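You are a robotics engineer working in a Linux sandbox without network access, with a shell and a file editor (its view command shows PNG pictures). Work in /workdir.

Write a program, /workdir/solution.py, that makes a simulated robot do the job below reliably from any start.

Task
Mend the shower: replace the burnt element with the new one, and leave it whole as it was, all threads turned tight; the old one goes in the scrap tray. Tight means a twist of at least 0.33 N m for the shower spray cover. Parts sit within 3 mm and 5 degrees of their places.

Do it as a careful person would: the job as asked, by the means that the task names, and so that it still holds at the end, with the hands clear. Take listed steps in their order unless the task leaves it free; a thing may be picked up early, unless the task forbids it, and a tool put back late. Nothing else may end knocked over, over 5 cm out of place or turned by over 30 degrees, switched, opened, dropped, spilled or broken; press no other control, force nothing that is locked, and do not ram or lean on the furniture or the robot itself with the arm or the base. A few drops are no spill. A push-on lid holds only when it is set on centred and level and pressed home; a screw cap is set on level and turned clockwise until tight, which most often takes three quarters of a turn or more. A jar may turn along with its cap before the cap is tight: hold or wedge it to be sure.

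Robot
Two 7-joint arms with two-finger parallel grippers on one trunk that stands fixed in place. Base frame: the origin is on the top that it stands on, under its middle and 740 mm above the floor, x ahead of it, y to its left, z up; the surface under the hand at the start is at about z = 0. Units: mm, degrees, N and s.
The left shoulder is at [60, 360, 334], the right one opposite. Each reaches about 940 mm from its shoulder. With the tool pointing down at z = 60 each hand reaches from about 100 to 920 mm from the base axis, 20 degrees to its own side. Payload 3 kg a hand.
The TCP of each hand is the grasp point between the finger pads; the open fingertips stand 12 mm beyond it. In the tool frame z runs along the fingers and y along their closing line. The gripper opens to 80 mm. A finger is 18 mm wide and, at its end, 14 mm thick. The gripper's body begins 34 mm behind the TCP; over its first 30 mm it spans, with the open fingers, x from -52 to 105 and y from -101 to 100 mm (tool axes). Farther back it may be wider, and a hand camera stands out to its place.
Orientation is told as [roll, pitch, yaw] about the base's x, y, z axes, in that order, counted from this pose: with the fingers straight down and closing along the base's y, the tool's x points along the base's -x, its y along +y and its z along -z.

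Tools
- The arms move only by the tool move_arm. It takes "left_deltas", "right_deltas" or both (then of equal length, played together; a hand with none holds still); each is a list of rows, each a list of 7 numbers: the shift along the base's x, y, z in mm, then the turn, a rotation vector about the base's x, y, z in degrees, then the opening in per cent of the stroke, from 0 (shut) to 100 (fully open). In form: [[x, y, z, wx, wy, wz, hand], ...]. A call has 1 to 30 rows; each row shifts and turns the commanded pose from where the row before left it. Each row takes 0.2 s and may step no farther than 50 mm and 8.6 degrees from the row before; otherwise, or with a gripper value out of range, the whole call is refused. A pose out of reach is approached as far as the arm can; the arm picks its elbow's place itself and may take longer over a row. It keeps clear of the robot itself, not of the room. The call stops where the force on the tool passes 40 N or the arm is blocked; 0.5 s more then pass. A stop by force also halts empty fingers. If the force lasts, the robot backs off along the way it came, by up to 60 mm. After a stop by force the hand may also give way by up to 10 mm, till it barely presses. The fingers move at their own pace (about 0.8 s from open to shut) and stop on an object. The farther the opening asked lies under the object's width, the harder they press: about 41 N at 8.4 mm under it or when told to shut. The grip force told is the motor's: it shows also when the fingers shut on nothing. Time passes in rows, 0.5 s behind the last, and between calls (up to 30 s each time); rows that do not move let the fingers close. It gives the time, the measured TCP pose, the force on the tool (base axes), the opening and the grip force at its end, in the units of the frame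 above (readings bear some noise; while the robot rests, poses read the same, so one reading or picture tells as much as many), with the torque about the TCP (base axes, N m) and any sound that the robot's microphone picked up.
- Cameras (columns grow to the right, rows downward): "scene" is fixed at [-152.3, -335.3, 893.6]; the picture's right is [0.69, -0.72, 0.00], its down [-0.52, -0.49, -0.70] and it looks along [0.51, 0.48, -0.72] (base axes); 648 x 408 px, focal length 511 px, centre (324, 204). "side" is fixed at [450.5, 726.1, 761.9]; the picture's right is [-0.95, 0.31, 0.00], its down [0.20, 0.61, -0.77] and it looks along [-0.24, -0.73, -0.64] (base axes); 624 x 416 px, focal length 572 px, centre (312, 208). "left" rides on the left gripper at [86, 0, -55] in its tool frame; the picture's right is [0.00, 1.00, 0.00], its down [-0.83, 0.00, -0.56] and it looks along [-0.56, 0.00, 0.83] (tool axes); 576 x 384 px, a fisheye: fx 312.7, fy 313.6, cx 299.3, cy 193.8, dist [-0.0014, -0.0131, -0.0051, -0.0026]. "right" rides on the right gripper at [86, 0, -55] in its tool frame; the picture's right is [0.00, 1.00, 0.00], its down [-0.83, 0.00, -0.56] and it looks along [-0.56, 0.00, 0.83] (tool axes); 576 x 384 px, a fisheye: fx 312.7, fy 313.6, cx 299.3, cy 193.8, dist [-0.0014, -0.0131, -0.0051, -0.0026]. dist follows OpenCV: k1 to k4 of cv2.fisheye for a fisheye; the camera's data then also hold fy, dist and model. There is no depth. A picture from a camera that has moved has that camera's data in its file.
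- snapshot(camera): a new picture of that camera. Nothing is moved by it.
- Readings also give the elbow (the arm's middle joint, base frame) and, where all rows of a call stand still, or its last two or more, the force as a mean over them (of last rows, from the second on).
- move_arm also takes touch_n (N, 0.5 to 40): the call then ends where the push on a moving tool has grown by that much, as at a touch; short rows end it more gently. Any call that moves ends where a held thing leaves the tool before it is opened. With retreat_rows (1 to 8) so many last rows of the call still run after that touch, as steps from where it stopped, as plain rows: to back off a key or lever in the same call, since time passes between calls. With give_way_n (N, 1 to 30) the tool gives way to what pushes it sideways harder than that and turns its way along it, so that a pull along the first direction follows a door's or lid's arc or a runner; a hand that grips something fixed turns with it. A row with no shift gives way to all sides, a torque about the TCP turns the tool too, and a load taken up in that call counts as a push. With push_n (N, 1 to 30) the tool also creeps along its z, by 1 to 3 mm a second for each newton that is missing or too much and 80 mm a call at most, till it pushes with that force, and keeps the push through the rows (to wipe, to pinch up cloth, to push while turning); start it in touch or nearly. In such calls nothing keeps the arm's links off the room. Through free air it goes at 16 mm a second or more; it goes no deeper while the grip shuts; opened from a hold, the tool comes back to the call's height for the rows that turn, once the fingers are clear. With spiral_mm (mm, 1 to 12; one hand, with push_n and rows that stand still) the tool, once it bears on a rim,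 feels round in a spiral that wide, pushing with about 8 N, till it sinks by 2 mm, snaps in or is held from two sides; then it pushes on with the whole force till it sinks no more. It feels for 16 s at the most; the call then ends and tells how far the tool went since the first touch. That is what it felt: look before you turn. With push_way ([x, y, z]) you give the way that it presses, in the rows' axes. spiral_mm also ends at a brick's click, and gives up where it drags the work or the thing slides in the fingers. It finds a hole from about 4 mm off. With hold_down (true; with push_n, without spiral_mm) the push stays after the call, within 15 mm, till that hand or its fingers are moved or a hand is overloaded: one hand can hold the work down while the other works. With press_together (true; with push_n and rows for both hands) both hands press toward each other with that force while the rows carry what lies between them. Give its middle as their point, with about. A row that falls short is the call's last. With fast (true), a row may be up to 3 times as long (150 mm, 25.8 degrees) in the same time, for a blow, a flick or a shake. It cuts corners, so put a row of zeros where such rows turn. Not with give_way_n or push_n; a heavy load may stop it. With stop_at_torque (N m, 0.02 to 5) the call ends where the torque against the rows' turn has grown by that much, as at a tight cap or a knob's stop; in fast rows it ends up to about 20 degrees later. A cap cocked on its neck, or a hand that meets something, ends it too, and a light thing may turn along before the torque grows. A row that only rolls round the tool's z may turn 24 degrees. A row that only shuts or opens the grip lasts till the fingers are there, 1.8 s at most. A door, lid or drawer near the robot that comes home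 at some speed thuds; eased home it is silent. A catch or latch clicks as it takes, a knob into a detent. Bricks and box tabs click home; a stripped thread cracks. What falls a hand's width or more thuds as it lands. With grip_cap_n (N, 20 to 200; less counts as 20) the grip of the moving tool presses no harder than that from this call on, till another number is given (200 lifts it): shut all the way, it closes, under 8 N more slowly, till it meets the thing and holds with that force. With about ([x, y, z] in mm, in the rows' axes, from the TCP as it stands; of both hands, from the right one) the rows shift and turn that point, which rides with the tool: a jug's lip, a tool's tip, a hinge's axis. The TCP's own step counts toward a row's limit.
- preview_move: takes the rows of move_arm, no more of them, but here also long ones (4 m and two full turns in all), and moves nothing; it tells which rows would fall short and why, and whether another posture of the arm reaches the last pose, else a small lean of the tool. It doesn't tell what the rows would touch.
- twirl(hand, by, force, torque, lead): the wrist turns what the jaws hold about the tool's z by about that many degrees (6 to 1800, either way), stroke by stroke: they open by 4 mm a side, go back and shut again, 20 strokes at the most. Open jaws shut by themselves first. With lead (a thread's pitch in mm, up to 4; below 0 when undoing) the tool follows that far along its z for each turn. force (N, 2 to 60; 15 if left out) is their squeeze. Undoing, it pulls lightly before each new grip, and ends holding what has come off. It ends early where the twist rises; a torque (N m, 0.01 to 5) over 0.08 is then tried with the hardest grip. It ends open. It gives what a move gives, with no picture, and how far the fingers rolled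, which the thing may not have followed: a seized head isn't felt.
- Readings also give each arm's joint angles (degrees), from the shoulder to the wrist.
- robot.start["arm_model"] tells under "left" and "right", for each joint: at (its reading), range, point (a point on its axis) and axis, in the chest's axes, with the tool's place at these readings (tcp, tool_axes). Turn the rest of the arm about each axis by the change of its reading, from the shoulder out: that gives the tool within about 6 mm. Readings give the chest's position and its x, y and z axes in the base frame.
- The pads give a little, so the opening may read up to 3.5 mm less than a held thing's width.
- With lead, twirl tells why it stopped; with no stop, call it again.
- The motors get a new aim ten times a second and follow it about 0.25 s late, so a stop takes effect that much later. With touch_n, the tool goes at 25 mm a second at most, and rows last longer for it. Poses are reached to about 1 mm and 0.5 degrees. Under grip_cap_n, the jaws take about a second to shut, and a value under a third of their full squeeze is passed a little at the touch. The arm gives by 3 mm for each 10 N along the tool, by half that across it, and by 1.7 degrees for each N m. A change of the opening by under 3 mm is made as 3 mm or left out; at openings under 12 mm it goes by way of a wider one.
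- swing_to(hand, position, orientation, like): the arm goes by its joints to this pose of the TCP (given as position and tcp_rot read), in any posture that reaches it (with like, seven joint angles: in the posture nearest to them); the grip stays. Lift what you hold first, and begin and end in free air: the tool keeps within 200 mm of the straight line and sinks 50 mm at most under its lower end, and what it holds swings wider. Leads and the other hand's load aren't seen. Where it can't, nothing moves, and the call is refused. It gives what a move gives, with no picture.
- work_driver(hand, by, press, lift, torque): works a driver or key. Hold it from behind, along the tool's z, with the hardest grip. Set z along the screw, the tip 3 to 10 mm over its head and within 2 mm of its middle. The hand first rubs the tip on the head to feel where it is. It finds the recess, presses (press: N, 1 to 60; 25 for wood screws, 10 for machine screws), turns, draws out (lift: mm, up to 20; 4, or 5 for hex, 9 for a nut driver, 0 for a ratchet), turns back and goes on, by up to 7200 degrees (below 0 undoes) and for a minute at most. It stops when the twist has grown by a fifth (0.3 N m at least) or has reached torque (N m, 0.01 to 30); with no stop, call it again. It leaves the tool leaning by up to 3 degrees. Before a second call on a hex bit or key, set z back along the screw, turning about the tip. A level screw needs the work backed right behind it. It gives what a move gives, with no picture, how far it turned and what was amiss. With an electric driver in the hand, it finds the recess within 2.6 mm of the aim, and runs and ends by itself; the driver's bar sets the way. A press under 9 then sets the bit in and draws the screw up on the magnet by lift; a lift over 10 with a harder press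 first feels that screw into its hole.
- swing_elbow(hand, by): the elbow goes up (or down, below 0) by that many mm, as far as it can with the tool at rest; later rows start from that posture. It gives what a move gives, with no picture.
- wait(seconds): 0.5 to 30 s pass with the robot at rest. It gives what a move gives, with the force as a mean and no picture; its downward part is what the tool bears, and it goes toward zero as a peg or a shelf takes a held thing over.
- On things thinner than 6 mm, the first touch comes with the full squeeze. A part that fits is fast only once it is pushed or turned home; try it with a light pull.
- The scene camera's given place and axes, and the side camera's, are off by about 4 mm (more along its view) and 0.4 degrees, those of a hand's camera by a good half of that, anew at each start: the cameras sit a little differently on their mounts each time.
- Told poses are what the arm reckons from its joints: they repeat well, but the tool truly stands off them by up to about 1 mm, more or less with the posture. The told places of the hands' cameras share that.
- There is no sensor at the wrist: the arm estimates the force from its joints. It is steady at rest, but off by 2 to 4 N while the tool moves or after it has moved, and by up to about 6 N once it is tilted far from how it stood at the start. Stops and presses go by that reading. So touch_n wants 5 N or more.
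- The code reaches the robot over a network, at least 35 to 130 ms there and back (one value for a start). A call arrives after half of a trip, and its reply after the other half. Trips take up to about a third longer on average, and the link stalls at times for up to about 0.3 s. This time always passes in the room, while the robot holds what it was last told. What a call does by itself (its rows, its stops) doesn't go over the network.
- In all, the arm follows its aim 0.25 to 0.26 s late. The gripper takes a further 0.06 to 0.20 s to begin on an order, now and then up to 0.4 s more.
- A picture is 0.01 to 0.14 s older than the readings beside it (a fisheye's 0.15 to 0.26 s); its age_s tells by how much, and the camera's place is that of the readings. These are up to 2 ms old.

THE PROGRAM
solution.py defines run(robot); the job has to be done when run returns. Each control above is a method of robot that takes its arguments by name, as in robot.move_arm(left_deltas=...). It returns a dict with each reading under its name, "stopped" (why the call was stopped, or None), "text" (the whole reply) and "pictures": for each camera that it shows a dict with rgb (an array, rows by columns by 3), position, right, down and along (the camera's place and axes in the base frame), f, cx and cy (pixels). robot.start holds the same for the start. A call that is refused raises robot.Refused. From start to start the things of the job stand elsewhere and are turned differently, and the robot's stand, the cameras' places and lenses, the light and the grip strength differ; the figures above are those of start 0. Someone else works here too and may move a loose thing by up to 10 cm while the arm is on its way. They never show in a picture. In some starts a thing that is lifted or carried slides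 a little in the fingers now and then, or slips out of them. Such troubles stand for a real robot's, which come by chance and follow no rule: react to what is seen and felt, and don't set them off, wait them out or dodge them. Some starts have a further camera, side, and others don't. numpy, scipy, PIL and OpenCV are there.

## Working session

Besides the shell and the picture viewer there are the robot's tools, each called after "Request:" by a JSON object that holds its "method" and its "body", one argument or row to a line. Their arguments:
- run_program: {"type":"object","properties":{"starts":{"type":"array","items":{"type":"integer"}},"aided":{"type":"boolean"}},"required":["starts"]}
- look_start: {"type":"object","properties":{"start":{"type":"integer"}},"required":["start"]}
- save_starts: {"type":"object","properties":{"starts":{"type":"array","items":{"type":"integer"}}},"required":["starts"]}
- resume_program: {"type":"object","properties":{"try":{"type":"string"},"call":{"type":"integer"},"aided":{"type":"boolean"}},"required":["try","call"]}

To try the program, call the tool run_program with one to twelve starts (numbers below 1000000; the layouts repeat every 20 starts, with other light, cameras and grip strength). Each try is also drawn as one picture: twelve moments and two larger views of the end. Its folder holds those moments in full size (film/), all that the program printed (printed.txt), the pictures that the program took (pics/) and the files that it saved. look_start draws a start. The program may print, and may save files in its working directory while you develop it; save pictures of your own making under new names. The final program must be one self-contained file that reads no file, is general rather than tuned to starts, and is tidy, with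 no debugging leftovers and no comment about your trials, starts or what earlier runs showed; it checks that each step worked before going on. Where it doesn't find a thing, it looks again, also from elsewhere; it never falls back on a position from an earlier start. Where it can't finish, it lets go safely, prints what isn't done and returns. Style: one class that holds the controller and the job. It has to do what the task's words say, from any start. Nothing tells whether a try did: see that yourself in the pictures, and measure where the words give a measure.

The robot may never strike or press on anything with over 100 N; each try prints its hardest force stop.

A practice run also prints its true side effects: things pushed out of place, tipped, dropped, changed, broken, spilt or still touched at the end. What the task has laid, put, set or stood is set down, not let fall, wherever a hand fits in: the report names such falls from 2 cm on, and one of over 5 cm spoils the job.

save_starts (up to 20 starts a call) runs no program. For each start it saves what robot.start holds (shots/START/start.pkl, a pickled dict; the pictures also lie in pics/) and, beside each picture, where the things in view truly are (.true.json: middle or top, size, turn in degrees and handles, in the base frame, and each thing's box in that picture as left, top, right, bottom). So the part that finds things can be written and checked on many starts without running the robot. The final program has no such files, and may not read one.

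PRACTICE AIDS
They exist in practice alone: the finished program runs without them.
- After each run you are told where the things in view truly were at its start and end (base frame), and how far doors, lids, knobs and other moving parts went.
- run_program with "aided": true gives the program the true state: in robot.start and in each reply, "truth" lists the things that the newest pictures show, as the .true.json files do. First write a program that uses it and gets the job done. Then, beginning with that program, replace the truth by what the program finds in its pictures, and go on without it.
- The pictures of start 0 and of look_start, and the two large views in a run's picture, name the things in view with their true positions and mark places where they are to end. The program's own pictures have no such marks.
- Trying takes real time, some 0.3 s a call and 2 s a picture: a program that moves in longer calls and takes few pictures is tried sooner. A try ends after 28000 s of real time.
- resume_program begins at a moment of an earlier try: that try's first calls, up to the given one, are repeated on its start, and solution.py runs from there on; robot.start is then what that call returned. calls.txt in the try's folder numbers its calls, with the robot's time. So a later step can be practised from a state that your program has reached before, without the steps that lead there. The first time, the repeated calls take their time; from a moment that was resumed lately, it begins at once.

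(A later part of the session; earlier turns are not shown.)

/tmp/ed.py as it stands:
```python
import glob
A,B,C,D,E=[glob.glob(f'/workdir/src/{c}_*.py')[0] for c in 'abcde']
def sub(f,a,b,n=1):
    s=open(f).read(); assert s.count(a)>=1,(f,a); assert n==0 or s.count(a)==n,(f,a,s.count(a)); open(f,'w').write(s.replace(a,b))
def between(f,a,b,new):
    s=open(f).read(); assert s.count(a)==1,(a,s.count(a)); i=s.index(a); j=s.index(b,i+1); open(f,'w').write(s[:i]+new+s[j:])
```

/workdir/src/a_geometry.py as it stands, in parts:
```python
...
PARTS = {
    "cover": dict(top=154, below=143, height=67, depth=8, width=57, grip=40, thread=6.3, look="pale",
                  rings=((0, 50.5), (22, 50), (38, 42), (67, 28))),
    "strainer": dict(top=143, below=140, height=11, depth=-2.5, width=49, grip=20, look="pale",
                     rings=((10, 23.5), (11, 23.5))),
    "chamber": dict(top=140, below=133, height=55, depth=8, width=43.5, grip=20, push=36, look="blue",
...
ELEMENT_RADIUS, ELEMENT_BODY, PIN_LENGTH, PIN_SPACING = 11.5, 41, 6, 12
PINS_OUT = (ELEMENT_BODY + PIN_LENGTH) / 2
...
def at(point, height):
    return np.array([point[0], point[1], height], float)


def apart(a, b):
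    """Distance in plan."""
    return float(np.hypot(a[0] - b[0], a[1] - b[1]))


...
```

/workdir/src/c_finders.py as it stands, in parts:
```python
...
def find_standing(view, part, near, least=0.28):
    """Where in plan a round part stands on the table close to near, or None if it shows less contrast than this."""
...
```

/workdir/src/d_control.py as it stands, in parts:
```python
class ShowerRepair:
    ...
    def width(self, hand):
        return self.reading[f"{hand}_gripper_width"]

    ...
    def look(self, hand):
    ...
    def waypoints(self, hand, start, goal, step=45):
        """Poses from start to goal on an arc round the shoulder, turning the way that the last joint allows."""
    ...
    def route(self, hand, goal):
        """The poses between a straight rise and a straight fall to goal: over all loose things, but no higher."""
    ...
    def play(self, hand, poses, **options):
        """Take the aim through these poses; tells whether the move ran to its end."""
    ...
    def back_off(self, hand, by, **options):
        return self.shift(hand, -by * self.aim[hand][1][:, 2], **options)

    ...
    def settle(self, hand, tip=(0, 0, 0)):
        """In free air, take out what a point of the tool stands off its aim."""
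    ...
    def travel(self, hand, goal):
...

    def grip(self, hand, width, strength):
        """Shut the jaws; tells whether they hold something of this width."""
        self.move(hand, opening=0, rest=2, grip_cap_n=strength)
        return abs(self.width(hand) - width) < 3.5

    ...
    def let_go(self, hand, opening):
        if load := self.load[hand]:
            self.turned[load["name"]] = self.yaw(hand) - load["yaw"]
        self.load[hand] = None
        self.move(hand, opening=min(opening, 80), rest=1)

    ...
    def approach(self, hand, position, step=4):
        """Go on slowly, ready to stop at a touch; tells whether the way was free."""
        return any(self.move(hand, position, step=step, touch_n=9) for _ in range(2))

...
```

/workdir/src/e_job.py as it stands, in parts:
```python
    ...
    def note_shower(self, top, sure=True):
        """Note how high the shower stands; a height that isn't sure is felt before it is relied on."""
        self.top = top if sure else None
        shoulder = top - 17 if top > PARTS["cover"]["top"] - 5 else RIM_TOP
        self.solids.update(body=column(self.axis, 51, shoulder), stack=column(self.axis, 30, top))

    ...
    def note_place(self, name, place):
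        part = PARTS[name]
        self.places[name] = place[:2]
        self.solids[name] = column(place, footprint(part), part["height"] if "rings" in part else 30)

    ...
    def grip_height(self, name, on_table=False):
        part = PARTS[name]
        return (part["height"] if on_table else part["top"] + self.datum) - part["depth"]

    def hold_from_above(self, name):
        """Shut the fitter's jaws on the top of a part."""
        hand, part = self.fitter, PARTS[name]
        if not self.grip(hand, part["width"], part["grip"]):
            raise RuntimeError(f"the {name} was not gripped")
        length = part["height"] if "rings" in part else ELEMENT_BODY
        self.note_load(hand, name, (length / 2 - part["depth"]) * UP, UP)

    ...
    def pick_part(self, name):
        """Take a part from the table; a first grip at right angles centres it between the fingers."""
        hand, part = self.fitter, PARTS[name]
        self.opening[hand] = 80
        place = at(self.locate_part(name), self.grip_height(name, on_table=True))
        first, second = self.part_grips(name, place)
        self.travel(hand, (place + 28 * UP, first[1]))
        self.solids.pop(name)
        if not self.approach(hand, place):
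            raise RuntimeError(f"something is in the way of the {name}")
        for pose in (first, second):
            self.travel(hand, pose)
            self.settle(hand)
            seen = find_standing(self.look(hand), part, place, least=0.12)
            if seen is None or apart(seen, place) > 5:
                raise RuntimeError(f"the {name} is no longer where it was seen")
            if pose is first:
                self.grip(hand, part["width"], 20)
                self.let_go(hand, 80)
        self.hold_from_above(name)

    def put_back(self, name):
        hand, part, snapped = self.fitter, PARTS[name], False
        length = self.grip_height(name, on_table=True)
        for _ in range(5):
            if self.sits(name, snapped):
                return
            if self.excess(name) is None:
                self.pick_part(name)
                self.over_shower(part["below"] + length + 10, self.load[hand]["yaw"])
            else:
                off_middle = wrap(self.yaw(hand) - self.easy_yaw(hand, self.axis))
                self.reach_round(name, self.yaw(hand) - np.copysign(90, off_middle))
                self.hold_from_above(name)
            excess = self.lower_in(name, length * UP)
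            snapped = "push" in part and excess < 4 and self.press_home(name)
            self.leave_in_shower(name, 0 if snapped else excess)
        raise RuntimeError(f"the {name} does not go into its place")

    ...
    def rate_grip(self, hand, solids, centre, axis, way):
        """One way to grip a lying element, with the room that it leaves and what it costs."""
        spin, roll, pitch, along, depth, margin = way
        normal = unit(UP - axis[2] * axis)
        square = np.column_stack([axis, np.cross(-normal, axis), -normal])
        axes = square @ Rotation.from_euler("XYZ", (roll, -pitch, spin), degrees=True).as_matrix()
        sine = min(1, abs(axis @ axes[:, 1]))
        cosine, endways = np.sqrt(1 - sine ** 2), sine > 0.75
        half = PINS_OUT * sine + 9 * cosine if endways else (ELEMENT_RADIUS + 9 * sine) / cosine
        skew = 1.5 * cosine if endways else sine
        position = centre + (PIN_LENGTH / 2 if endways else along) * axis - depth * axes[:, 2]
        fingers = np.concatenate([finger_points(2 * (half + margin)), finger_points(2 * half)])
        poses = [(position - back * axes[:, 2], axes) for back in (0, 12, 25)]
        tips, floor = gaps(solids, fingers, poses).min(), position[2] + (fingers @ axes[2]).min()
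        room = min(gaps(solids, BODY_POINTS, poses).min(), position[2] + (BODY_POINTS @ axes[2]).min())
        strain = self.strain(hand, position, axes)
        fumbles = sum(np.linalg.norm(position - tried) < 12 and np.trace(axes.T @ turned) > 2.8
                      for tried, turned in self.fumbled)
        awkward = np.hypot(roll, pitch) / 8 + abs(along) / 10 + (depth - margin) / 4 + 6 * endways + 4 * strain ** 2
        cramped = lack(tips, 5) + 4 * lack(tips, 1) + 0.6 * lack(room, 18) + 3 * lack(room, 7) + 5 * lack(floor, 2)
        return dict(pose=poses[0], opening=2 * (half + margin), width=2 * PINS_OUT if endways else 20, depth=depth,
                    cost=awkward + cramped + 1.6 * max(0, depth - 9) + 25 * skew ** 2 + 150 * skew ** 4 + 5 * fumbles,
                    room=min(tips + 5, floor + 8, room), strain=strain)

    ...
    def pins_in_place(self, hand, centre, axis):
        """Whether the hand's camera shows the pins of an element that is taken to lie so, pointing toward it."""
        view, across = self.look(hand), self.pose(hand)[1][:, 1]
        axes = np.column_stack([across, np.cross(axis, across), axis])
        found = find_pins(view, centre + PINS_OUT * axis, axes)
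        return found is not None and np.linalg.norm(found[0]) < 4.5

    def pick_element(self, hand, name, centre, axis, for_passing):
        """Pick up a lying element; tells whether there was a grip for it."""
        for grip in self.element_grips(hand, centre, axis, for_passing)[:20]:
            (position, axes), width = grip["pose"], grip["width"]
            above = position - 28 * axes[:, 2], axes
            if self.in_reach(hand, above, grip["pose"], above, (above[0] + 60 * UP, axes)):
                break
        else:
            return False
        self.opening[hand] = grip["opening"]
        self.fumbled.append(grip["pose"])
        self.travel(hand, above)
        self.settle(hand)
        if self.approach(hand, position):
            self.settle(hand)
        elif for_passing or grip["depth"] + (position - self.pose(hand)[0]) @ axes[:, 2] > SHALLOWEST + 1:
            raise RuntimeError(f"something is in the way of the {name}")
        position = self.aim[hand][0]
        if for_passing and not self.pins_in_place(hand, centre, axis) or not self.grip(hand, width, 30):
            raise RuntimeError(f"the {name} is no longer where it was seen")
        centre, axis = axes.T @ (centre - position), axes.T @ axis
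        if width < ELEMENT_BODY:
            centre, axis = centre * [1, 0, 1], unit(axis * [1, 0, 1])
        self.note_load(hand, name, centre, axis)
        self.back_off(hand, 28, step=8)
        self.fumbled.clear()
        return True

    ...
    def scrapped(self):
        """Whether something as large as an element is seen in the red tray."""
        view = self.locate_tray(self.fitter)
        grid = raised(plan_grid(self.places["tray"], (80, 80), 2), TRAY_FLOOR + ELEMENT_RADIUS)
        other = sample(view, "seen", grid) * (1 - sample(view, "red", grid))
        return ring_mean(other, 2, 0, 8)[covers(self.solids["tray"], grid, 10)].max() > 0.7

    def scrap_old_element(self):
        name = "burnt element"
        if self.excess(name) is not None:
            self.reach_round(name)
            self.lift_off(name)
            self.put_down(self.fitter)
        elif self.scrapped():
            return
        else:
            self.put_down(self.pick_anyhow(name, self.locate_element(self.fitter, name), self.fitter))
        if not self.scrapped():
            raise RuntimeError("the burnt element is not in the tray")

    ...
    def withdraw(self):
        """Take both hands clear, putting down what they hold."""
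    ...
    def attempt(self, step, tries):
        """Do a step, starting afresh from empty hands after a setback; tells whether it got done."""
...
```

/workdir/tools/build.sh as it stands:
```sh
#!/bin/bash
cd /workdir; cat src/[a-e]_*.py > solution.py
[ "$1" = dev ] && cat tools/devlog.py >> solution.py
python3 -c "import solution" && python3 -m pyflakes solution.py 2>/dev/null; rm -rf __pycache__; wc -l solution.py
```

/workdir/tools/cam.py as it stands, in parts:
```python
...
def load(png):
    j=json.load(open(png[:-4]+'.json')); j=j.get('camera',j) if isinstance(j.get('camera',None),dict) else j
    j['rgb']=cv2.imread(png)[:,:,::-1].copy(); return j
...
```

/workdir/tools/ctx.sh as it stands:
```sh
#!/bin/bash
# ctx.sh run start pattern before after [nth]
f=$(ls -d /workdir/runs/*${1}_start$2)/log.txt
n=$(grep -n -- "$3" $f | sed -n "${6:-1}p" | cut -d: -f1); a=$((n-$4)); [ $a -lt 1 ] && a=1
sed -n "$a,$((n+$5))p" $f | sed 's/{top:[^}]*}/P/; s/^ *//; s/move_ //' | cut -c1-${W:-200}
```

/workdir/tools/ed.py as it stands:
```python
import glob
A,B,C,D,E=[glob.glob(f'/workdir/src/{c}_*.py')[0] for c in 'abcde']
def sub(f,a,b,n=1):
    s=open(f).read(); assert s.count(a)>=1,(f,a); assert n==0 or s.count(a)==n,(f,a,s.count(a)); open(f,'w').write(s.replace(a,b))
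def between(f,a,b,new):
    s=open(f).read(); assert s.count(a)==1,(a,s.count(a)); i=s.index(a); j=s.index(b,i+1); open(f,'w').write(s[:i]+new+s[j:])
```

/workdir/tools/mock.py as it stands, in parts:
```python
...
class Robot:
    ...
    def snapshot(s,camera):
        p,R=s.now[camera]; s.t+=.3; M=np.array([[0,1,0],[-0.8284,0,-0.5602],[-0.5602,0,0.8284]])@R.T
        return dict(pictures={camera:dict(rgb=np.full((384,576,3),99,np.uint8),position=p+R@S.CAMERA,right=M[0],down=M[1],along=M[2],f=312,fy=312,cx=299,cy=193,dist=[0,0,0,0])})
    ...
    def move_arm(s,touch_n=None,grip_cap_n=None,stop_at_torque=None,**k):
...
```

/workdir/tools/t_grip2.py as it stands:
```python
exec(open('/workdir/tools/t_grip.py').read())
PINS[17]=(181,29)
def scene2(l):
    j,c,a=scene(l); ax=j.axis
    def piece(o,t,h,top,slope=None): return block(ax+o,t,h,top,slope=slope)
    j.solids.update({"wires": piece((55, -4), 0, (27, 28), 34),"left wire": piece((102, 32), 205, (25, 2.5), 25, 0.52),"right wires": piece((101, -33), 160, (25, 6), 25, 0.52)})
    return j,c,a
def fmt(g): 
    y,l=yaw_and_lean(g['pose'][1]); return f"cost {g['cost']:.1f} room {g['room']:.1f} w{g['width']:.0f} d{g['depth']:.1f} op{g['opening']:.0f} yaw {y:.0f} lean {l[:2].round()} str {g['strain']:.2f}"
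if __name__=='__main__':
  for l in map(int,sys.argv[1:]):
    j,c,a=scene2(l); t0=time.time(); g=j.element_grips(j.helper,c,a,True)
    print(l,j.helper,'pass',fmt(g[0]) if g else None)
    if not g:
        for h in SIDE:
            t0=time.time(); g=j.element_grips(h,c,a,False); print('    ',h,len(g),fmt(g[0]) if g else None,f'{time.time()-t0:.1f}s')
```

```bash
cd /workdir; ls runs | tail -40 | tr '\n' ' '; echo; ls exp tools; tools/ctx.sh 029 40 "slipped" 14 30 | cut -c1-260
```

```text
027_start22 027_start25 028_start43 028_start44 029_start40 029_start42 029_start45 029_start46 029_start47 029_start50 029_start52 029_start53 029_start54 029_start55 029_start56 029_start57 030_start52 031_start52 032_start52 033_start62 033_start65 033_start67 033_start72 033_start73 033_start74 033_start77 033_start78 034_start72 035_start80 035_start81 035_start82 035_start83 035_start84 035_start85 035_start87 035_start88 035_start89 035_start91 035_start92 035_start94 
exp:
cling.py
e1.py
e10.py
e11.py
e12.py
e13.py
e14.py
e15.py
e16.py
e17.py
e18.py
e2.py
e3.py
e4.py
e5.py
e6.py
e7.py
e8.py
e9.py
elbow.py

tools:
br.sh
build.sh
cam.py
ctx.sh
data.py
devlib.py
devlog.py
ed.py
joints.py
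kin.py
lastpics.sh
lg.sh
mk.sh
mock.py
mont.py
offline.py
pr.sh
replay.py
resume.py
rot.py
show.py
swivel.py
t_cal.py
t_elem.py
t_grip.py
t_grip2.py
t_lying.py
t_park.py
t_pins.py
t_rings.py
t_survey.py
lift_off(burnt element)
hold_from_above(burnt element)
grip(right, 22, 25)
#141 r n3 grip_cap_n=25 t204 [275.5,-0.5,125.4] [0.0,0.3,103.8] F[0.78,-0.98,3.83] w22.3 g23.6 J[21,3,38,153,-5,25,-41] {'heard': 'pop'}
grip -> True
#142 r n5  t206 [275.0,-0.6,152.5] [0.0,0.3,103.8] F[0.7,-1.8,1.2] w22.3 g23.1 J[21,-3,38,153,3,30,-47] 
held new element [339.0, -185.0, 12.0] t90
held burnt element [275.0, 0.0, 137.0] t0
put_down(right)
locate_tray(right)
views_of(right, [259.9 183.9 0.00], 240)
#144 r n8  t208 [274.2,200.3,155.2] [0.9,18.2,87.3] F[0.9,-1.5,2.7] w0.0 g25.6 J[43,35,32,99,-23,71,-3] {'stopped': 'stopped in row 7 (right hand): the held thing left the tool; the commanded pose is 
held new element [339.0, -185.0, 12.0] t90
held burnt element [247.0, 152.0, 16.0] t90
!! RuntimeError: the burnt element slipped out of the right hand
!! RuntimeError: the burnt element slipped out of the right hand
!! RuntimeError: the burnt element slipped out of the right hand
!! RuntimeError: the burnt element slipped out of the right hand
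withdraw()
#145 l n2  t209 [429.9,590.3,394.1] [-0.2,0.0,-10.2] F[-1.97,-1.81,1.72] w22.0 g0.0 J[-3,-24,-26,132,-11,71,-33] 
#146 r n2  t211 [274.6,200.3,155.1] [0.9,18.2,87.4] F[0.64,-1.16,2.97] w22.0 g0.0 J[43,35,32,99,-23,71,-3] 
#147 r n3  t212 [275.2,209.3,182.2] [0.9,18.2,87.4] F[-0.3,-2.6,2.8] w22.0 g0.1 J[43,34,33,96,-22,74,-4] 
#149 r n30  t218 [462.2,-552.6,380.3] [-1.1,0.2,14.9] F[0.6,0.7,1.4] w22.0 g0.1 J[-13,-20,-11,133,-5,67,-36] 
#150 r n2  t219 [429.5,-590.0,393.5] [0.2,-0.3,9.9] F[2.2,0.3,0.9] w22.0 g0.0 J[-16,-23,-14,132,-5,70,-37] 
scrap_old_element()
scrapped()
locate_tray(right)
views_of(right, [259.9 183.9 0.00], 240)
#152 r n30  t226 [345.3,174.4,163.8] [-0.3,21.4,9.9] F[0.8,-2.2,2.8] w22.0 g0.0 J[35,32,26,102,3,64,48] 
#153 r n1  t227 [318.7,193.8,156.7] [-0.3,22.3,9.8] F[-1.3,-2.8,2.7] w22.0 g0.1 J[37,34,27,101,3,63,50] 
#154 r n1  t228 [318.8,193.8,157.1] [-0.2,22.3,9.8] F[-1.53,-2.89,3.19] w22.0 g0.1 J[37,34,27,101,3,63,50] 
#155 snap right
T red seal [381,120,28] y-93 t0; strainer [421,201,6] y-92 t0; new element [339,-185,12] y160 t90; blue heating chamber [381,120,28] y-93 t0; spray cover [482,-521,34] y103 t0; burnt element [247,153,
views_of -> (<view>)
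find_board((<view>), red, (50, 60), 28) -> ([259.9 183.9], 0)
locate_tray -> <view>
scrapped -> True
attempt -> True
attempt(<bound method _wrap.<locals>.g of <<run_path>.ShowerRepair object at 0x7f1d6c3f1400>>, 6)
plug_in_element()
sits(new element) -> False
socket_yaw()
views_of(right, [275.3 -0.51 92.0], 130, slant=20, yaws=(104.05))
#157 r n15  t232 [265.9,38.1,155.9] [0.1,1.9,104.2] F[-0.3,-0.8,2.2] w22.0 g0.1 J[19,3,44,146,-5,34,-37] 
#158 r n1  t233 [265.7,38.3,155.8] [0.1,2.0,104.0] F[-0.27,-0.77,2.45] w22.0 g0.0 J[19,3,44,146,-6,34,-37] 
```

```bash
cd /workdir; ls runs/029_start40; cat runs/029_start40/printed.txt | head -30
```

```text
calls.txt
film
film.png
log.txt
pics
printed.txt
solution.py
states.pkl
Setback: the burnt element slipped out of the right hand
The shower is mended.
t 701.5 calls 469
```

```bash
cd /workdir; cat > /tmp/e.py <<'EOF'
exec(open('/workdir/tools/ed.py').read())
sub(A,'height=11, depth=-2.5,','height=11, depth=-3.5,')
between(E,'''        if not self.approach(hand, place):
            raise RuntimeError(f"something is in the way of the {name}")
        for pose in (first, second):''','    def put_back','''        for pose in (first, second):
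            self.travel(hand, (self.aim[hand][0], pose[1]))
            if not self.approach(hand, place):
                raise RuntimeError(f"something is in the way of the {name}")
            self.settle(hand)
            seen = find_standing(self.look(hand), part, place, least=0.12)
            if seen is None or apart(seen, place) > 5:
                raise RuntimeError(f"the {name} is no longer where it was seen")
            if pose is first:
                self.grip(hand, part["width"], 20)
                self.let_go(hand, 80)
                self.back_off(hand, 6)
        self.hold_from_above(name)

''')
sub(D,'''    def grip(self, hand, width, strength):''','''    def grip(self, hand, width, strength, slack=3.5):''')
sub(D,'return abs(self.width(hand) - width) < 3.5','return abs(self.width(hand) - width) < slack')
sub(E,'+ abs(along) / 10 +','+ (along / 8) ** 2 +')
sub(E,'''        return dict(pose=poses[0], opening=2 * (half + margin), width=2 * PINS_OUT if endways else 20, depth=depth,
''','''        return dict(pose=poses[0], opening=2 * (half + margin), endways=endways, depth=depth,
''')
sub(E,'''            (position, axes), width = grip["pose"], grip["width"]
''','''            position, axes = grip["pose"]
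''')
sub(E,'''        position = self.aim[hand][0]
        if for_passing and not self.pins_in_place(hand, centre, axis) or not self.grip(hand, width, 30):
''','''        position, (width, slack) = self.aim[hand][0], (44, 6) if grip["endways"] else (20, 3.5)
        if for_passing and not self.pins_in_place(hand, centre, axis) or not self.grip(hand, width, 30, slack):
''')
sub(E,'        if width < ELEMENT_BODY:\n','        if not grip["endways"]:\n')
sub(E,'''        elif self.scrapped():
            return
''','''        elif self.retries > 3 and self.scrapped():
            return
''')
EOF
python3 /tmp/e.py; tools/build.sh; grep -n "width\"\]" tools/t_grip2.py | head; cat exp/elbow.py; sed -n 1,60p tools/mock.py
```

```text
1555 solution.py
def body(job):
    h = job.fitter
    def show(tag, r=None):
        if r: job.reading = r
        r = job.reading
        print(tag, 't', round(r['t'], 1), r[h + '_position'], r[h + '_tcp_rot'], 'J', [round(j) for j in r[h + '_joint angles']], 'E', r[h + '_elbow'], r['stopped'], [l for l in r['text'].split('\n') if not l.startswith(('left_', 'right_', 'chest', 't:'))])
        job.aim[h] = job.pose(h)
    show('start')
    show('up', job.robot.swing_elbow(hand=h, by=400))
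    show('up again', job.robot.swing_elbow(hand=h, by=400))
    job.opening[h] = 0 if job.width(h) < 70 else 80
    job.shift(h, 150 * UP); show('lift')
    show('up', job.robot.swing_elbow(hand=h, by=400))
    for goal in ((at(job.axis, 260), attitude(job.easy_yaw(h, job.axis) - 60)), (job.shoulder[h] + [370, SIDE[h] * 230, 60], attitude(0))):
        try: job.travel(h, goal)
        except RuntimeError as e: print(e)
        show('travel')
        show('up', job.robot.swing_elbow(hand=h, by=400))
    like = [-SIDE[h] * 32 * (1 if h == 'left' else -1) * 1.0, 0, 0, 130, 0, 65, -45]
    like[0] = -32
    show('swing_to', job.robot.swing_to(hand=h, position=job.reading[h + '_position'], orientation=job.reading[h + '_tcp_rot'], like=like))
"""A crude stand-in for the robot, to shake out slips of the pen: python3 tools/mock.py layout slip_rate seed"""
import sys, random, numpy as np, importlib.util
sys.path.insert(0,'/workdir/tools'); from data import truth
spec=importlib.util.spec_from_file_location('solution','/workdir/solution.py'); S=importlib.util.module_from_spec(spec); spec.loader.exec_module(S)
from scipy.spatial.transform import Rotation as Rot
L,RATE,SEED=int(sys.argv[1]),float(sys.argv[2]),int(sys.argv[3]); random.seed(SEED)
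T=truth(L); P=S.PARTS; UP=S.UP; at=S.at
AX=np.array(T['shower spray cover']['centre'][:2],float); TRAY=AX+[-15,185]
class Robot:
    class Refused(Exception): pass
    def __init__(s):
        s.t=0; s.n=0; s.cmd={h:(np.array([640.,250*d,400]),S.attitude(0)) for h,d in S.SIDE.items()}; s.now=dict(s.cmd)
        s.w=dict.fromkeys(S.SIDE,80.); s.held=dict.fromkeys(S.SIDE); s.j={h:s.est(h) for h in S.SIDE}; s.F=dict.fromkeys(S.SIDE,0.)
        s.stack=['burnt element','chamber','strainer','cover']; s.rise=0; s.loose=0
        e=T['new element']; s.table={'new element':(at(e['centre'],11.5),S.heading(e['yaw']+90+180*(SEED%2)))}
        s.start=dict(s.reply(),**{'chest position':[0,0,334],'arm_model':{h:{'point':[None,np.array([60,360*d,0.])]} for h,d in S.SIDE.items()}})
    def est(s,h):
        p,R=s.cmd[h]; return S.SIDE[h]*(S.yaw_and_lean(R)[0]-S.bearing(p-207*R[:,2]-[60,360*S.SIDE[h],0]))
    def top(s): return (P[s.stack[-1]]['top']+s.rise*(s.stack[-1]=='cover')+s.loose) if s.stack else 92
    def reply(s,**k):
        r=dict(t=s.t,stopped=None,text='',heard=None); r.update(k)
        for h,(p,R) in s.now.items():
            r.update({h+'_position':p.round(1).tolist(),h+'_tcp_rot':Rot.from_matrix(R@S.DOWN).as_euler('xyz',degrees=True).round(1).tolist(),h+'_wrist_force':[0,0,s.F[h]],h+'_gripper_width':s.w[h],h+'_grasp_force':0,h+'_elbow':[60,360*S.SIDE[h],650],h+'_joint angles':[0]*6+[s.j[h]]})
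        return r
    def preview_move(s,**k): return dict(text='every row is in reach')
    def snapshot(s,camera):
        p,R=s.now[camera]; s.t+=.3; M=np.array([[0,1,0],[-0.8284,0,-0.5602],[-0.5602,0,0.8284]])@R.T
        return dict(pictures={camera:dict(rgb=np.full((384,576,3),99,np.uint8),position=p+R@S.CAMERA,right=M[0],down=M[1],along=M[2],f=312,fy=312,cx=299,cy=193,dist=[0,0,0,0])})
    def twirl(s,hand,**k): s.rise=0; s.t+=25; s.held[hand]=None; s.w[hand]=70; return s.reply(stopped='the twist rose to the torque asked for')
    def release(s,h,drop=False):
        name=s.held[h]; s.held[h]=None; p,R=s.now[h]
        if name in s.stack or name in s.held.values(): return
        if S.apart(p,AX)<5 and name!='burnt element': s.stack.append(name); s.rise=6.3; s.loose=1.4*('push' in P[name] and not s.snapped)
        else:
            c=p+R@s.rel[0]; a=R@s.rel[1]
            if S.apart(c,AX)<110: c=c+[130,0,0]
            s.table[name]=(at(c,11.5),S.heading(S.bearing(a)))
    def move_arm(s,touch_n=None,grip_cap_n=None,stop_at_torque=None,**k):
        (key,rows),=k.items(); h=key[:-7]; heard=None; s.t+=.6; s.n+=1; assert 1<=len(rows)<=30
        for r in rows:
            w=np.array(r[3:6]); p,R=s.cmd[h]; assert all(type(v) is float for v in r),r
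            if np.linalg.norm(r[:3])>50 or np.linalg.norm(w)>(24 if np.linalg.norm(np.cross(w,R[:,2]))<.5 else 8.6) or not 0<=r[6]<=100: print('ROW',r); raise SystemExit
            s.t+=.2; before=s.est(h); p,R=s.cmd[h]=(p+r[:3],S.turn(w)@R); s.j[h]+=S.wrap(s.est(h)-before)
            if not -209<s.j[h]<119 and abs(R[2,2])>.9: print('J7',h,round(s.j[h]),p.round())
            name=s.held[h]; near=S.apart(p,AX)<5; low,high=-99,9999
            if name in s.stack:
                if name=='cover': s.rise=min(6.3,s.rise+w[2]/180)
                if name=='cover' and s.rise<6: low=high=s.z0+(s.rise-s.r0)
                elif p[2]>s.z0+8: s.stack.pop(); s.loose=0; s.snapped=False
            elif name and near: low=P[name]['top']-P[name]['depth']+P[name].get('thread',0)+1.4*('push' in P[name] and not s.snapped)
            elif name: low=P[name]['height']-P[name]['depth'] if 'rings' in P[name] else 4*(S.apart(p,TRAY)<50)-(S.element_points(*s.rel)@R[2]).min()
            elif near and s.w[h]<10: low=s.top()+12
            q=at(p,np.clip(p[2],low,high)); s.F[h]=3.3*(q[2]-p[2]); s.now[h]=(q,R)
            if near and s.F[h]>22:
                if name and 'push' in P[name] and not s.snapped: s.snapped=True; heard='snap'
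                elif not name and s.loose: s.loose=0; heard='snap'
            if s.F[h]>(touch_n or 40): s.cmd[h]=s.now[h]; s.F[h]=0; return s.reply(stopped='touch')
            want=r[6]*.8
            if name and want>s.w[h]+1: s.release(h); name=None
            elif name and name not in s.stack and q[2]>low+3 and random.random()<RATE: print('   (slip)',name,q.round()); s.release(h); s.w[h]=0; s.cmd[h]=s.now[h]; return s.reply(stopped='left the tool')
```

```bash
cd /workdir; cat > exp/redo.py <<'EOF'
def body(job):
    job.note_shower(97)
    job.places['burnt element'] = job.pose(job.fitter)[0][:2]
    job.withdraw()
    job.take_overview()
    print(job.attempt(job.scrap_old_element, 4))
    job.withdraw()
EOF
python3 tools/resume.py 029 40 144 exp/redo.py
```

```text
1633 solution.py
right 0.19999999999998863 ['left', 'right', 'trunk', 'body', 'stack', 'leaflet', 'plate', 'cheeks', 'pipe', 'tray', 'rest', 'studs', 'new element', 'cover', 'strainer', 'chamber']
```

Request:
{"method": "resume_program", "body": {
  "try": "029_start40",
  "call": 144,
  "aided": true
}}

```text
start 40: the program ran to its end; ended at 401 s after 100 calls; force stops 0; side effects: none; picture: runs/036_start40/film.png
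truly, at the start (base frame, mm): new element middle [339.0, -185.0, 12.0], turned 160.0 degrees; shower spray cover middle [275.0, 0.0, 121.0], turned -90.0 degrees; scrap top [260.0, 185.0, 4.0], turned -90.0 degrees; electric shower leaflet middle [489.0, -133.0, 133.0], turned -104.0 degrees
truly, at the end (base frame, mm): red shower seal middle [381.0, 120.0, 28.0], turned -93.0 degrees; shower strainer middle [421.0, 201.0, 6.0], turned -92.0 degrees; new element middle [339.0, -185.0, 12.0], turned 160.0 degrees; blue heating chamber middle [381.0, 120.0, 28.0], turned -93.0 degrees; shower spray cover middle [482.0, -521.0, 34.0], turned 103.0 degrees; burnt element middle [263.0, 178.0, 16.0], turned -90.0 degrees; scrap top [259.0, 183.0, 4.0], turned -91.0 degrees
True
t 400.6 calls 100
```

```bash
cd /workdir; grep -v "^ *held\|^ *outline" runs/036_start40/log.txt | sed -n '/scrap_old/,$p' | sed 's/^ *//' | cut -c1-230 | head -90
```

```text
scrap_old_element()
locate_element(right, burnt element)
views_of(right, [274.3 200.3 15.5], 200)
#25 move_ r n14  t246 [333.4,199.6,132.5] [0.1,22.5,0.0] F[-0.4,-1.5,2.5] w0.0 g21.1 J[37,36,26,101,5,57,56] 
#26 move_ r n1  t247 [333.3,199.5,132.4] [0.3,22.4,0.1] F[-0.02,-1.15,2.2] w0.0 g20.8 J[37,36,26,101,5,57,56] 
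#27 snap right
T red seal [381,120,28] y-93 t0; new element [339,-185,12] y160 t90; blue heating chamber [381,120,28] y-93 t0; spray cover [482,-521,34] y103 t0; burnt element [247,153,16] y-73 t90; scrap tray [259,185,15] y-91 t0
views_of -> (<view>)
find_lying((<view>), dark, [274.3 200.3 15.5], ({centre:[275.3 -0.51],yaw:-1.50,half:[64.0 86.0],top:14,rounding:0.00,slope:None,wall:inf}, {centre:[244.1 -173.9],yaw:0,half:[25.0 50.0],top:14,rounding:0.00,slope:None,wall:inf}), 
find_lying -> ([241.6 150.7 15.9], [0.96 0.26 -0.02], 1.00)
locate_tray(right)
views_of(right, [259.9 183.9 0.00], 240)
#29 move_ r n1  t249 [319.2,184.5,156.8] [0.2,21.7,0.0] F[0.9,-2.4,2.6] w0.0 g21.4 J[36,30,27,106,7,57,56] 
#30 move_ r n1  t250 [319.3,184.6,156.5] [0.1,21.8,0.0] F[0.73,-2.47,2.59] w0.0 g21.1 J[36,30,27,106,7,57,56] 
#31 snap right
T red seal [381,120,28] y-93 t0; new element [339,-185,12] y160 t90; blue heating chamber [381,120,28] y-93 t0; spray cover [482,-521,34] y103 t0; burnt element [247,153,16] y-73 t90; scrap tray [259,185,15] y-91 t0
views_of -> (<view>)
find_board((<view>), red, (50, 60), 28) -> ([259.9 183.9], 0)
locate_tray -> <view>
views_of(right, [241.6 150.7 15.9], 170, slant=25, yaws=(105.24, -74.76))
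#33 move_ r n14  t254 [246.4,169.9,124.6] [3.1,-2.5,91.9] F[1.9,-0.6,1.3] w0.0 g20.8 J[32,26,37,125,-20,35,-9] 
#34 swing r n0 by=400 t255 [246.7,169.7,124.8] [3.2,-2.7,91.8] F[1.9,-1.4,1.0] w0.0 g21.8 J[40,23,30,126,-13,34,-14] {'right hand out of reach,approached as far as the arm can': 'row 1'}
#35 move_ r n2  t256 [237.1,166.7,120.5] [-0.1,-3.1,105.3] F[2.7,-1.4,2.0] w0.0 g21.1 J[40,23,30,128,-19,31,-22] 
#36 swing r n0 by=400 t257 [237.2,166.7,120.3] [0.0,-3.1,105.1] F[2.9,-2.4,1.6] w0.0 g21.6 J[59,20,12,128,-5,30,-31] {'right hand out of reach,approached as far as the arm can': 'row 1'}
#37 move_ r n1  t258 [237.2,166.8,120.3] [-0.1,-3.1,105.1] F[2.94,-2.23,1.67] w0.0 g20.4 J[59,20,12,128,-5,30,-31] 
#38 snap right
T red seal [381,120,28] y-93 t0; strainer [421,201,6] y-92 t0; new element [339,-185,12] y160 t90; blue heating chamber [381,120,28] y-93 t0; spray cover [482,-521,34] y103 t0; burnt element [247,153,16] y-73 t90; scrap tray [259,
views_of -> (<view>)
find_lying((<view>, <view>), dark, [241.6 150.7 15.5], ({centre:[275.3 -0.51],yaw:-1.50,half:[64.0 86.0],top:14,rounding:0.00,slope:None,wall:inf}, {centre:[244.1 -173.9],yaw:0,half:[25.0 50.0],top:14,rounding:0.00,slope:None,wall
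find_lying -> ([244.7 151.5 15.5], [0.96 0.28 0.00], 0.95)
locate_element -> ([244.7 151.5 15.5], [0.96 0.28 0.00])
pick_anyhow(burnt element, ([244.7 151.5 15.5], [0.96 0.28 0.00]), right)
element_grips (left, [244.7 151.5 15.5], [0.96 0.28 0.00], False) n4 {pose:([262.7 159.2 28.7], R(-165;-15,19)),opening:31.00,endways:False,depth:14.48,cost:38.91,room:4.45,strain:0.88}
element_grips (right, [244.7 151.5 15.5], [0.96 0.28 0.00], False) n0 
locate_element(left, burnt element)
views_of(left, [244.7 151.5 15.5], 200)
#40 move_ r n14  t290 [518.7,-163.1,308.0] [1.0,-1.4,60.8] F[1.2,-0.6,2.3] w0.0 g20.8 J[29,-7,-6,130,1,56,-38] 
#41 move_ r n14  t294 [461.5,-548.0,375.3] [0.5,-0.1,16.5] F[1.4,0.5,1.3] w0.0 g20.8 J[6,-23,-28,133,-11,68,-32] 
#42 swing r n0 by=400 t295 [461.8,-547.0,374.7] [0.4,0.0,16.6] F[0.2,-0.5,1.5] w0.0 g21.1 J[-10,-20,-14,133,-5,67,-38] {'right hand out of reach,approached as far as the arm can': 'row 1'}
#43 move_ r n2  t296 [429.2,-590.1,393.8] [0.1,-0.2,9.8] F[0.9,1.0,3.0] w0.0 g20.5 J[-14,-23,-16,132,-6,70,-36] 
#45 move_ l n14  t300 [376.4,209.3,190.0] [-0.1,17.0,-9.7] F[0.0,-1.3,0.0] w0.0 g30.3 J[11,-12,13,152,8,56,8] 
#46 move_ l n4  t302 [301.8,142.0,131.9] [0.1,22.1,-9.7] F[-0.9,-1.3,-1.0] w0.0 g30.3 J[18,-4,20,156,16,49,16] 
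#47 move_ l n1  t302 [302.6,143.0,131.5] [-0.1,22.1,-9.7] F[-0.72,-1.0,-0.75] w0.0 g29.7 J[18,-4,20,156,16,49,16] 
#48 snap left
T red seal [381,120,28] y-93 t0; strainer [421,201,6] y-92 t0; new element [339,-185,12] y160 t90; blue heating chamber [381,120,28] y-93 t0; spray cover [482,-521,34] y103 t0; burnt element [247,153,16] y-73 t90; scrap tray [259,
views_of -> (<view>)
find_lying((<view>), dark, [244.7 151.5 15.5], ({centre:[275.3 -0.51],yaw:-1.50,half:[64.0 86.0],top:14,rounding:0.00,slope:None,wall:inf}, {centre:[244.1 -173.9],yaw:0,half:[25.0 50.0],top:14,rounding:0.00,slope:None,wall:inf}), 
find_lying -> ([243.8 151.8 15.5], [0.95 0.30 -0.00], 0.99)
locate_tray(left)
views_of(left, [259.9 183.9 0.00], 240)
#50 move_ l n2  t307 [318.2,173.7,157.3] [-0.1,22.1,-9.7] F[-2.1,-0.4,-0.8] w0.0 g30.6 J[16,-10,17,156,14,54,12] 
#51 move_ l n1  t308 [318.1,173.5,157.1] [-0.1,22.1,-9.7] F[-2.1,-0.38,-0.84] w0.0 g30.6 J[16,-10,17,156,14,54,12] 
#52 snap left
T red seal [381,120,28] y-93 t0; strainer [421,201,6] y-92 t0; new element [339,-185,12] y160 t90; blue heating chamber [381,120,28] y-93 t0; spray cover [482,-521,34] y103 t0; burnt element [247,153,16] y-73 t90; scrap tray [259,
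views_of -> (<view>)
find_board((<view>), red, (50, 60), 28) -> ([259.9 183.9], 0)
locate_tray -> <view>
views_of(left, [243.8 151.8 15.5], 170, slant=25, yaws=(107.31, -72.69))
#54 move_ l n14  t311 [282.7,160.2,172.2] [-16.6,-0.4,-114.0] F[-1.5,-2.2,0.7] w0.0 g30.0 J[30,-18,10,162,10,52,-82] 
#55 move_ l n14  t315 [248.4,151.3,187.8] [-2.4,-13.1,142.0] F[-0.2,-0.6,-2.1] w0.0 g30.2 J[49,-26,-1,167,-1,53,-170] 
#56 move_ l n2  t316 [243.6,151.4,190.2] [0.4,-13.3,127.0] F[0.0,-0.8,-1.2] w0.0 g30.0 J[52,-27,-3,167,-2,53,-182] 
#57 move_ l n1  t316 [243.9,151.1,189.9] [0.4,-13.4,127.2] F[0.05,-0.24,-0.65] w0.0 g30.1 J[52,-27,-3,167,-2,53,-182] 
#58 snap left
T red seal [381,120,28] y-93 t0; strainer [421,201,6] y-92 t0; new element [339,-185,12] y160 t90; blue heating chamber [381,120,28] y-93 t0; spray cover [482,-521,34] y103 t0; burnt element [247,153,16] y-73 t90; scrap tray [259,
views_of -> (<view>)
find_lying((<view>, <view>), dark, [243.8 151.8 15.5], ({centre:[275.3 -0.51],yaw:-1.50,half:[64.0 86.0],top:14,rounding:0.00,slope:None,wall:inf}, {centre:[244.1 -173.9],yaw:0,half:[25.0 50.0],top:14,rounding:0.00,slope:None,wall
find_lying -> ([243.8 152.0 15.5], [0.95 0.30 -0.00], 0.96)
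locate_element -> ([243.8 152.0 15.5], [0.95 0.30 -0.00])
pick_element(left, burnt element, [243.8 152.0 15.5], [0.95 0.30 -0.00], False)
element_grips (left, [243.8 152.0 15.5], [0.95 0.30 -0.00], False) n6 {pose:([262.0 159.6 28.0], R(-164;-15,21)),opening:31.03,endways:False,depth:13.83,cost:35.22,room:4.86,strain:0.79}
#60 move_ l n13  t342 [271.5,166.6,91.6] [9.1,-23.6,-166.1] F[-2.1,-0.8,-1.1] w31.0 g0.0 J[52,-4,-16,168,44,33,-169] 
#61 move_ l n1  t343 [271.9,167.1,53.3] [9.2,-23.5,-166.3] F[-0.8,-0.6,-0.9] w31.0 g0.1 J[54,6,-15,164,58,31,-182] 
approach(left, [262.0 159.6 28.0])
#62 move_ l n8 touch_n=9 t345 [261.9,159.5,27.5] [9.0,-23.5,-166.3] F[-1.5,0.4,-0.6] w31.0 g0.1 J[54,13,-11,162,69,29,-189] 
approach -> True
grip(left, 20, 30, 3.50)
#63 move_ l n3 grip_cap_n=30 t346 [262.0,159.6,27.5] [9.0,-23.5,-166.3] F[-1.47,0.35,-0.55] w21.1 g26.4 J[54,13,-11,162,69,29,-189] 
grip -> True
#64 move_ l n4  t348 [271.7,166.3,53.3] [9.0,-23.5,-166.3] F[-1.2,-0.5,-2.7] w21.1 g26.3 J[53,6,-14,164,58,30,-181] 
pick_element -> True
pick_anyhow -> left
put_down(left)
locate_tray(left)
views_of(left, [259.9 183.9 0.00], 240)
#66 move_ l n2  t349 [272.0,166.8,118.2] [9.0,-23.5,-166.3] F[0.6,-1.2,-2.0] w21.1 g26.5 J[49,-11,-16,169,36,37,-162] 
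#67 move_ l n14  t352 [267.3,130.5,143.2] [-6.1,16.7,-95.5] F[0.8,-1.9,-0.7] w21.1 g26.2 J[37,-11,15,161,-6,46,-39] 
#68 move_ l n2  t353 [265.7,125.2,156.3] [-0.1,21.9,-84.6] F[0.1,-1.3,-0.8] w21.1 g26.4 J[36,-12,18,159,-10,51,-24] 
#69 move_ l n1  t354 [265.7,125.0,156.5] [0.0,21.8,-84.5] F[0.28,-0.77,-0.92] w21.1 g26.3 J[36,-12,18,159,-10,51,-24] 
#70 snap left
T red seal [381,120,28] y-93 t0; strainer [421,201,6] y-92 t0; new element [339,-185,12] y160 t90; blue heating chamber [381,120,28] y-93 t0; spray cover [482,-521,34] y103 t0; burnt element [266,121,136] y-28 t136; scrap tray [25
```

```bash
cd /workdir; for f in runs/*/log.txt; do grep -q "left the tool\|slipped" $f && { echo "== $f"; grep -B6 -A3 -m1 "slipped" $f | sed 's/^ *//' | grep "^#\|^held\|slipped" | cut -c1-170 | head -9; }; done 2>/dev/null | head -150
```

```text
== runs/027_start11/log.txt
#77 move_ r n3 grip_cap_n=40 t116 [275.2,-0.2,157.9] [0.0,0.0,-115.2] F[0.45,0.67,-1.01] w56.3 g33.0 J[38,-3,21,153,2,30,-187] 
#78 move_ r n11  t118 [275.3,0.3,192.2] [0.2,-0.1,-115.3] F[-0.5,0.8,0.8] w19.6 g0.0 J[39,-9,21,152,5,37,-189] {'stopped': 'stopped in row 7 (right hand): the held thing 
held shower spray cover [275.0, 0.0, 127.0] t0
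!! RuntimeError: the cover slipped out of the right hand
!! RuntimeError: the cover slipped out of the right hand
#79 move_ l n2  t120 [429.4,589.6,394.6] [-0.1,0.0,-10.0] F[-0.34,0.4,0.91] w22.0 g0.0 J[-2,-25,-26,132,-11,71,-32] 
== runs/029_start40/log.txt
#144 move_ r n8  t208 [274.2,200.3,155.2] [0.9,18.2,87.3] F[0.9,-1.5,2.7] w0.0 g25.6 J[43,35,32,99,-23,71,-3] {'stopped': 'stopped in row 7 (right hand): the held thing l
held new element [339.0, -185.0, 12.0] t90
held burnt element [247.0, 152.0, 16.0] t90
!! RuntimeError: the burnt element slipped out of the right hand
!! RuntimeError: the burnt element slipped out of the right hand
!! RuntimeError: the burnt element slipped out of the right hand
!! RuntimeError: the burnt element slipped out of the right hand
== runs/033_start67/log.txt
#411 move_ r n3 grip_cap_n=40 t611 [480.1,-479.4,59.0] [0.4,-0.3,-111.0] F[-0.62,1.87,0.76] w56.8 g33.4 J[36,25,-44,145,47,23,62] 
#412 move_ r n2  t612 [479.4,-479.3,138.8] [0.0,-0.3,-111.1] F[0.5,-0.6,0.1] w35.9 g0.1 J[62,10,-74,149,19,30,82] {'stopped': 'stopped in row 2 (right hand): the held thi
held shower spray cover [476.0, -472.0, 34.0] t0
!! RuntimeError: the cover slipped out of the right hand
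!! RuntimeError: the cover slipped out of the right hand
!! RuntimeError: the cover slipped out of the right hand
== runs/033_start77/log.txt
#129 move_ l n3 grip_cap_n=20 t200 [274.4,-200.6,132.9] [-0.3,0.1,-114.3] F[0.04,-0.69,-0.64] w43.5 g16.7 J[84,26,-15,116,10,40,-52] 
#130 move_ l n11  t203 [274.1,-199.5,190.0] [-0.3,0.1,-114.4] F[0.7,-0.2,-1.8] w32.6 g0.0 J[84,19,-16,116,7,46,-50] {'stopped': 'stopped in row 10 (left hand): the held t
!! RuntimeError: the chamber slipped out of the left hand
!! RuntimeError: the chamber slipped out of the left hand
#131 move_ l n2  t204 [274.1,-199.4,189.8] [-0.3,0.1,-114.4] F[0.66,-0.16,-2.01] w54.4 g0.1 J[84,19,-16,116,7,46,-50] 
== runs/035_start81/log.txt
#212 move_ l n3 grip_cap_n=30 t304 [308.6,-238.4,16.3] [-0.2,0.0,-141.2] F[0.15,0.17,0.85] w21.3 g30.3 J[56,46,11,102,-14,34,-65] 
#213 move_ l n4  t305 [308.3,-238.0,43.4] [-0.1,0.0,-141.2] F[0.5,0.5,-1.1] w0.0 g21.4 J[57,42,11,103,-12,36,-66] {'stopped': 'stopped in row 4 (left hand): the held thin
held new element [305.0, -241.0, 12.0] t90
held burnt element [264.0, 186.0, 16.0] t90
!! RuntimeError: the new element slipped out of the left hand
!! RuntimeError: the new element slipped out of the left hand
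!! RuntimeError: the new element slipped out of the left hand
== runs/035_start94/log.txt
#155 move_ l n3 grip_cap_n=25 t226 [225.1,-49.6,125.6] [-0.1,0.2,-112.9] F[1.21,0.61,1.99] w22.9 g24.3 J[54,5,14,149,-3,26,-43] 
#156 move_ l n5  t228 [224.7,-50.2,152.3] [0.0,0.0,-113.3] F[-0.6,-0.4,0.4] w16.7 g0.0 J[54,1,14,148,-1,30,-45] {'stopped': 'stopped in row 5 (left hand): the held thing 
held new element [128.0, -46.0, 12.0] t90
!! RuntimeError: the burnt element slipped out of the left hand
!! RuntimeError: the burnt element slipped out of the left hand
#157 move_ l n2  t229 [224.7,-50.2,152.0] [0.0,0.0,-113.2] F[-0.57,-0.05,0.42] w38.8 g0.0 J[54,1,14,148,-1,30,-45] 
```

```bash
cd /workdir; grep -n "put_back\|pick_part(\|screw_on\|attempt(" runs/035_start88/log.txt | cut -c1-100 | head -30; awk '/put_back\(chamber/{f=1} f&&/#[0-9]+/{print; n++} n>3{exit}' runs/035_start88/log.txt | cut -c1-200; grep -B12 -m1 "put_back(chamber" runs/035_start88/log.txt | cut -c1-200; grep "^ *T " runs/035_start88/log.txt | sed -n '20,22p' | cut -c1-400
```

```text
2:  attempt(<bound method _wrap.<locals>.g of <<run_path>.ShowerRepair object at 0x7f75a14ed7f0>>, 6
102:  attempt(<function ShowerRepair.mend.<locals>.<lambda> at 0x7f75a15a9a80>, 6)
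228:  attempt(<function ShowerRepair.mend.<locals>.<lambda> at 0x7f75a15b4360>, 6)
275:  attempt(<function ShowerRepair.mend.<locals>.<lambda> at 0x7f75a13ac7c0>, 6)
326:  attempt(<bound method _wrap.<locals>.g of <<run_path>.ShowerRepair object at 0x7f75a14ed7f0>>,
420:  attempt(<bound method _wrap.<locals>.g of <<run_path>.ShowerRepair object at 0x7f75a14ed7f0>>,
672:  attempt(<function ShowerRepair.mend.<locals>.<lambda> at 0x7f75a13ac860>, 6)
673:    put_back(chamber)
675:      pick_part(chamber)
727:    put_back(chamber)
729:      pick_part(chamber)
857:  attempt(<function ShowerRepair.mend.<locals>.<lambda> at 0x7f75a13ac900>, 6)
858:    put_back(strainer)
860:      pick_part(strainer)
960:  attempt(<bound method _wrap.<locals>.g of <<run_path>.ShowerRepair object at 0x7f75a14ed7f0>>,
961:    screw_on_cover()
962:      put_back(cover)
964:        pick_part(cover)
1165:  attempt(<bound method _wrap.<locals>.g of <<run_path>.ShowerRepair object at 0x7f75a14ed7f0>>
            #281 move_ r n14  t392 [528.9,-328.0,139.4] [-0.1,1.9,143.5] F[0.1,1.0,0.7] w80.0 g0.0 J[7,6,-3,144,-2,28,-138] 
            #282 move_ r n1  t393 [533.9,-359.6,138.3] [-0.2,1.8,141.0] F[-0.9,0.5,0.9] w80.0 g0.0 J[4,7,-4,144,-1,28,-140] 
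            #283 move_ r n1  t394 [534.0,-359.4,138.6] [-0.1,1.9,141.0] F[-0.91,0.35,0.93] w80.0 g0.0 J[5,7,-4,144,-1,28,-140] 
            #284 snap right
            press(right, 139.20, 4.50)
              #274 move_ r n3  t384 [274.0,0.3,147.9] [0.0,-0.4,-179.3] F[-0.14,0.22,2.85] w0.0 g0.1 J[36,-2,24,153,2,29,-123] 
              #275 move_ r n3  t385 [273.9,0.4,146.2] [0.0,-0.4,-179.3] F[-0.06,-0.23,2.94] w0.0 g0.0 J[36,-1,24,153,2,29,-123] 
              #276 move_ r n3  t386 [273.9,0.7,145.4] [0.0,-0.3,-179.3] F[-0.16,-0.93,3.38] w0.0 g0.1 J[36,-1,24,153,1,29,-122] 
              #277 move_ r n3  t387 [273.9,0.8,145.3] [0.0,-0.3,-179.4] F[-1.14,-2.2,7.81] w0.0 g0.0 J[36,-1,24,153,1,28,-122] 
            press -> (4.96, False)
            #278 move_ r n1  t388 [273.9,0.8,145.3] [0.0,-0.3,-179.4] F[-0.5,-1.4,5.3] w0.0 g0.1 J[36,-1,24,153,1,29,-122] 
          touch_down -> 145.30
          #279 move_ r n1  t389 [273.9,-0.1,160.8] [0.1,-0.4,-179.3] F[-0.6,-0.9,-0.6] w0.0 g0.0 J[36,-4,23,152,4,31,-124] 
      sits -> True
  attempt -> True
  attempt(<function ShowerRepair.mend.<locals>.<lambda> at 0x7f75a13ac860>, 6)
    put_back(chamber)
           T new element [420,143,219] y178 t79; spray cover [501,-479,34] y110 t0; burnt element [267,187,16] y-70 t90; scrap tray [260,185,15] y-90 t0
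           T red seal [560,-381,28] y-152 t0; new element [420,143,220] y2 t80; blue heating chamber [560,-381,28] y-152 t0; spray cover [501,-479,34] y110 t0; burnt element [267,187,16] y-70 t90; scrap tray [260,185,15] y-90 t0
               T red seal [560,-381,28] y-152 t0; strainer [481,-318,6] y-144 t0; new element [275,0,110] y-90 t0; blue heating chamber [560,-381,28] y-152 t0; spray cover [501,-479,34] y110 t0; burnt element [267,187,16] y-70 t90
```

```bash
cd /workdir; cat > exp/drop.py <<'EOF'
def truth(job):
    out = {}
    for cam in ('scene', 'right'):
        for t in job.robot.r.snapshot(camera=cam).get('truth') or []:
            if 'centre' in t: out[t['name']] = t
    return out
def body(job):
    h = job.fitter
    job.take_overview(); job.note_shower(133)
    full = dict(chamber='blue heating chamber', strainer='shower strainer', cover='shower spray cover')
    for name, ks in (('strainer', (1, 3, 6, 2)), ('chamber', (1, 3, 5, 2)), ('cover', (1, 3, 2, 5))):
        for k in ks:
            try:
                job.pick_part(name)
            except RuntimeError as e:
                print('no pick', name, e); job.withdraw(); break
            length = job.grip_height(name, on_table=True)
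            goal = at(job.axis, PARTS[name]['below'] + length + 10), job.pose(h)[1]
            start, across = job.pose(h), job.route(h, goal)
            if k == 1:
                poses = job.waypoints(h, start, across[0]); cut = len(poses) - 2
                poses += [poses[-1]] * 2
            else:
                job.play(h, job.waypoints(h, start, across[0])); poses = across[:k + 3]; cut = k - 1
            rows = job.rows(h, poses)
            for r in rows[cut:]: r[6] = 100.
            job.load[h] = None; job.opening[h] = 80
            job.reading = job.robot.move_arm(**{h + '_deltas': rows}); job.aim[h] = job.pose(h)
            job.reading = job.robot.wait(seconds=2)
            job.places[name] = job.pose(h)[0][:2]
            job.withdraw()
            t = truth(job)
            print(name, k, 'from', poses[cut][0].round(), '->', [(n, v['centre'], v['tilt']) for n, v in t.items() if n == full[name] or name == 'chamber' and 'seal' in n])
            if full[name] in t:
                job.note_place(name, np.array(t[full[name]]['centre']))
                if t[full[name]]['tilt'] > 10: break
EOF
python3 tools/resume.py 035 88 279 exp/drop.py
```

```text
1633 solution.py
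right 0.19999999999998863 ['left', 'right', 'trunk', 'body', 'stack', 'leaflet', 'plate', 'cheeks', 'pipe', 'wires', 'left wire', 'right wires', 'tray', 'rest', 'studs', 'cover', 'strainer', 'chamber', 'burnt element']
```

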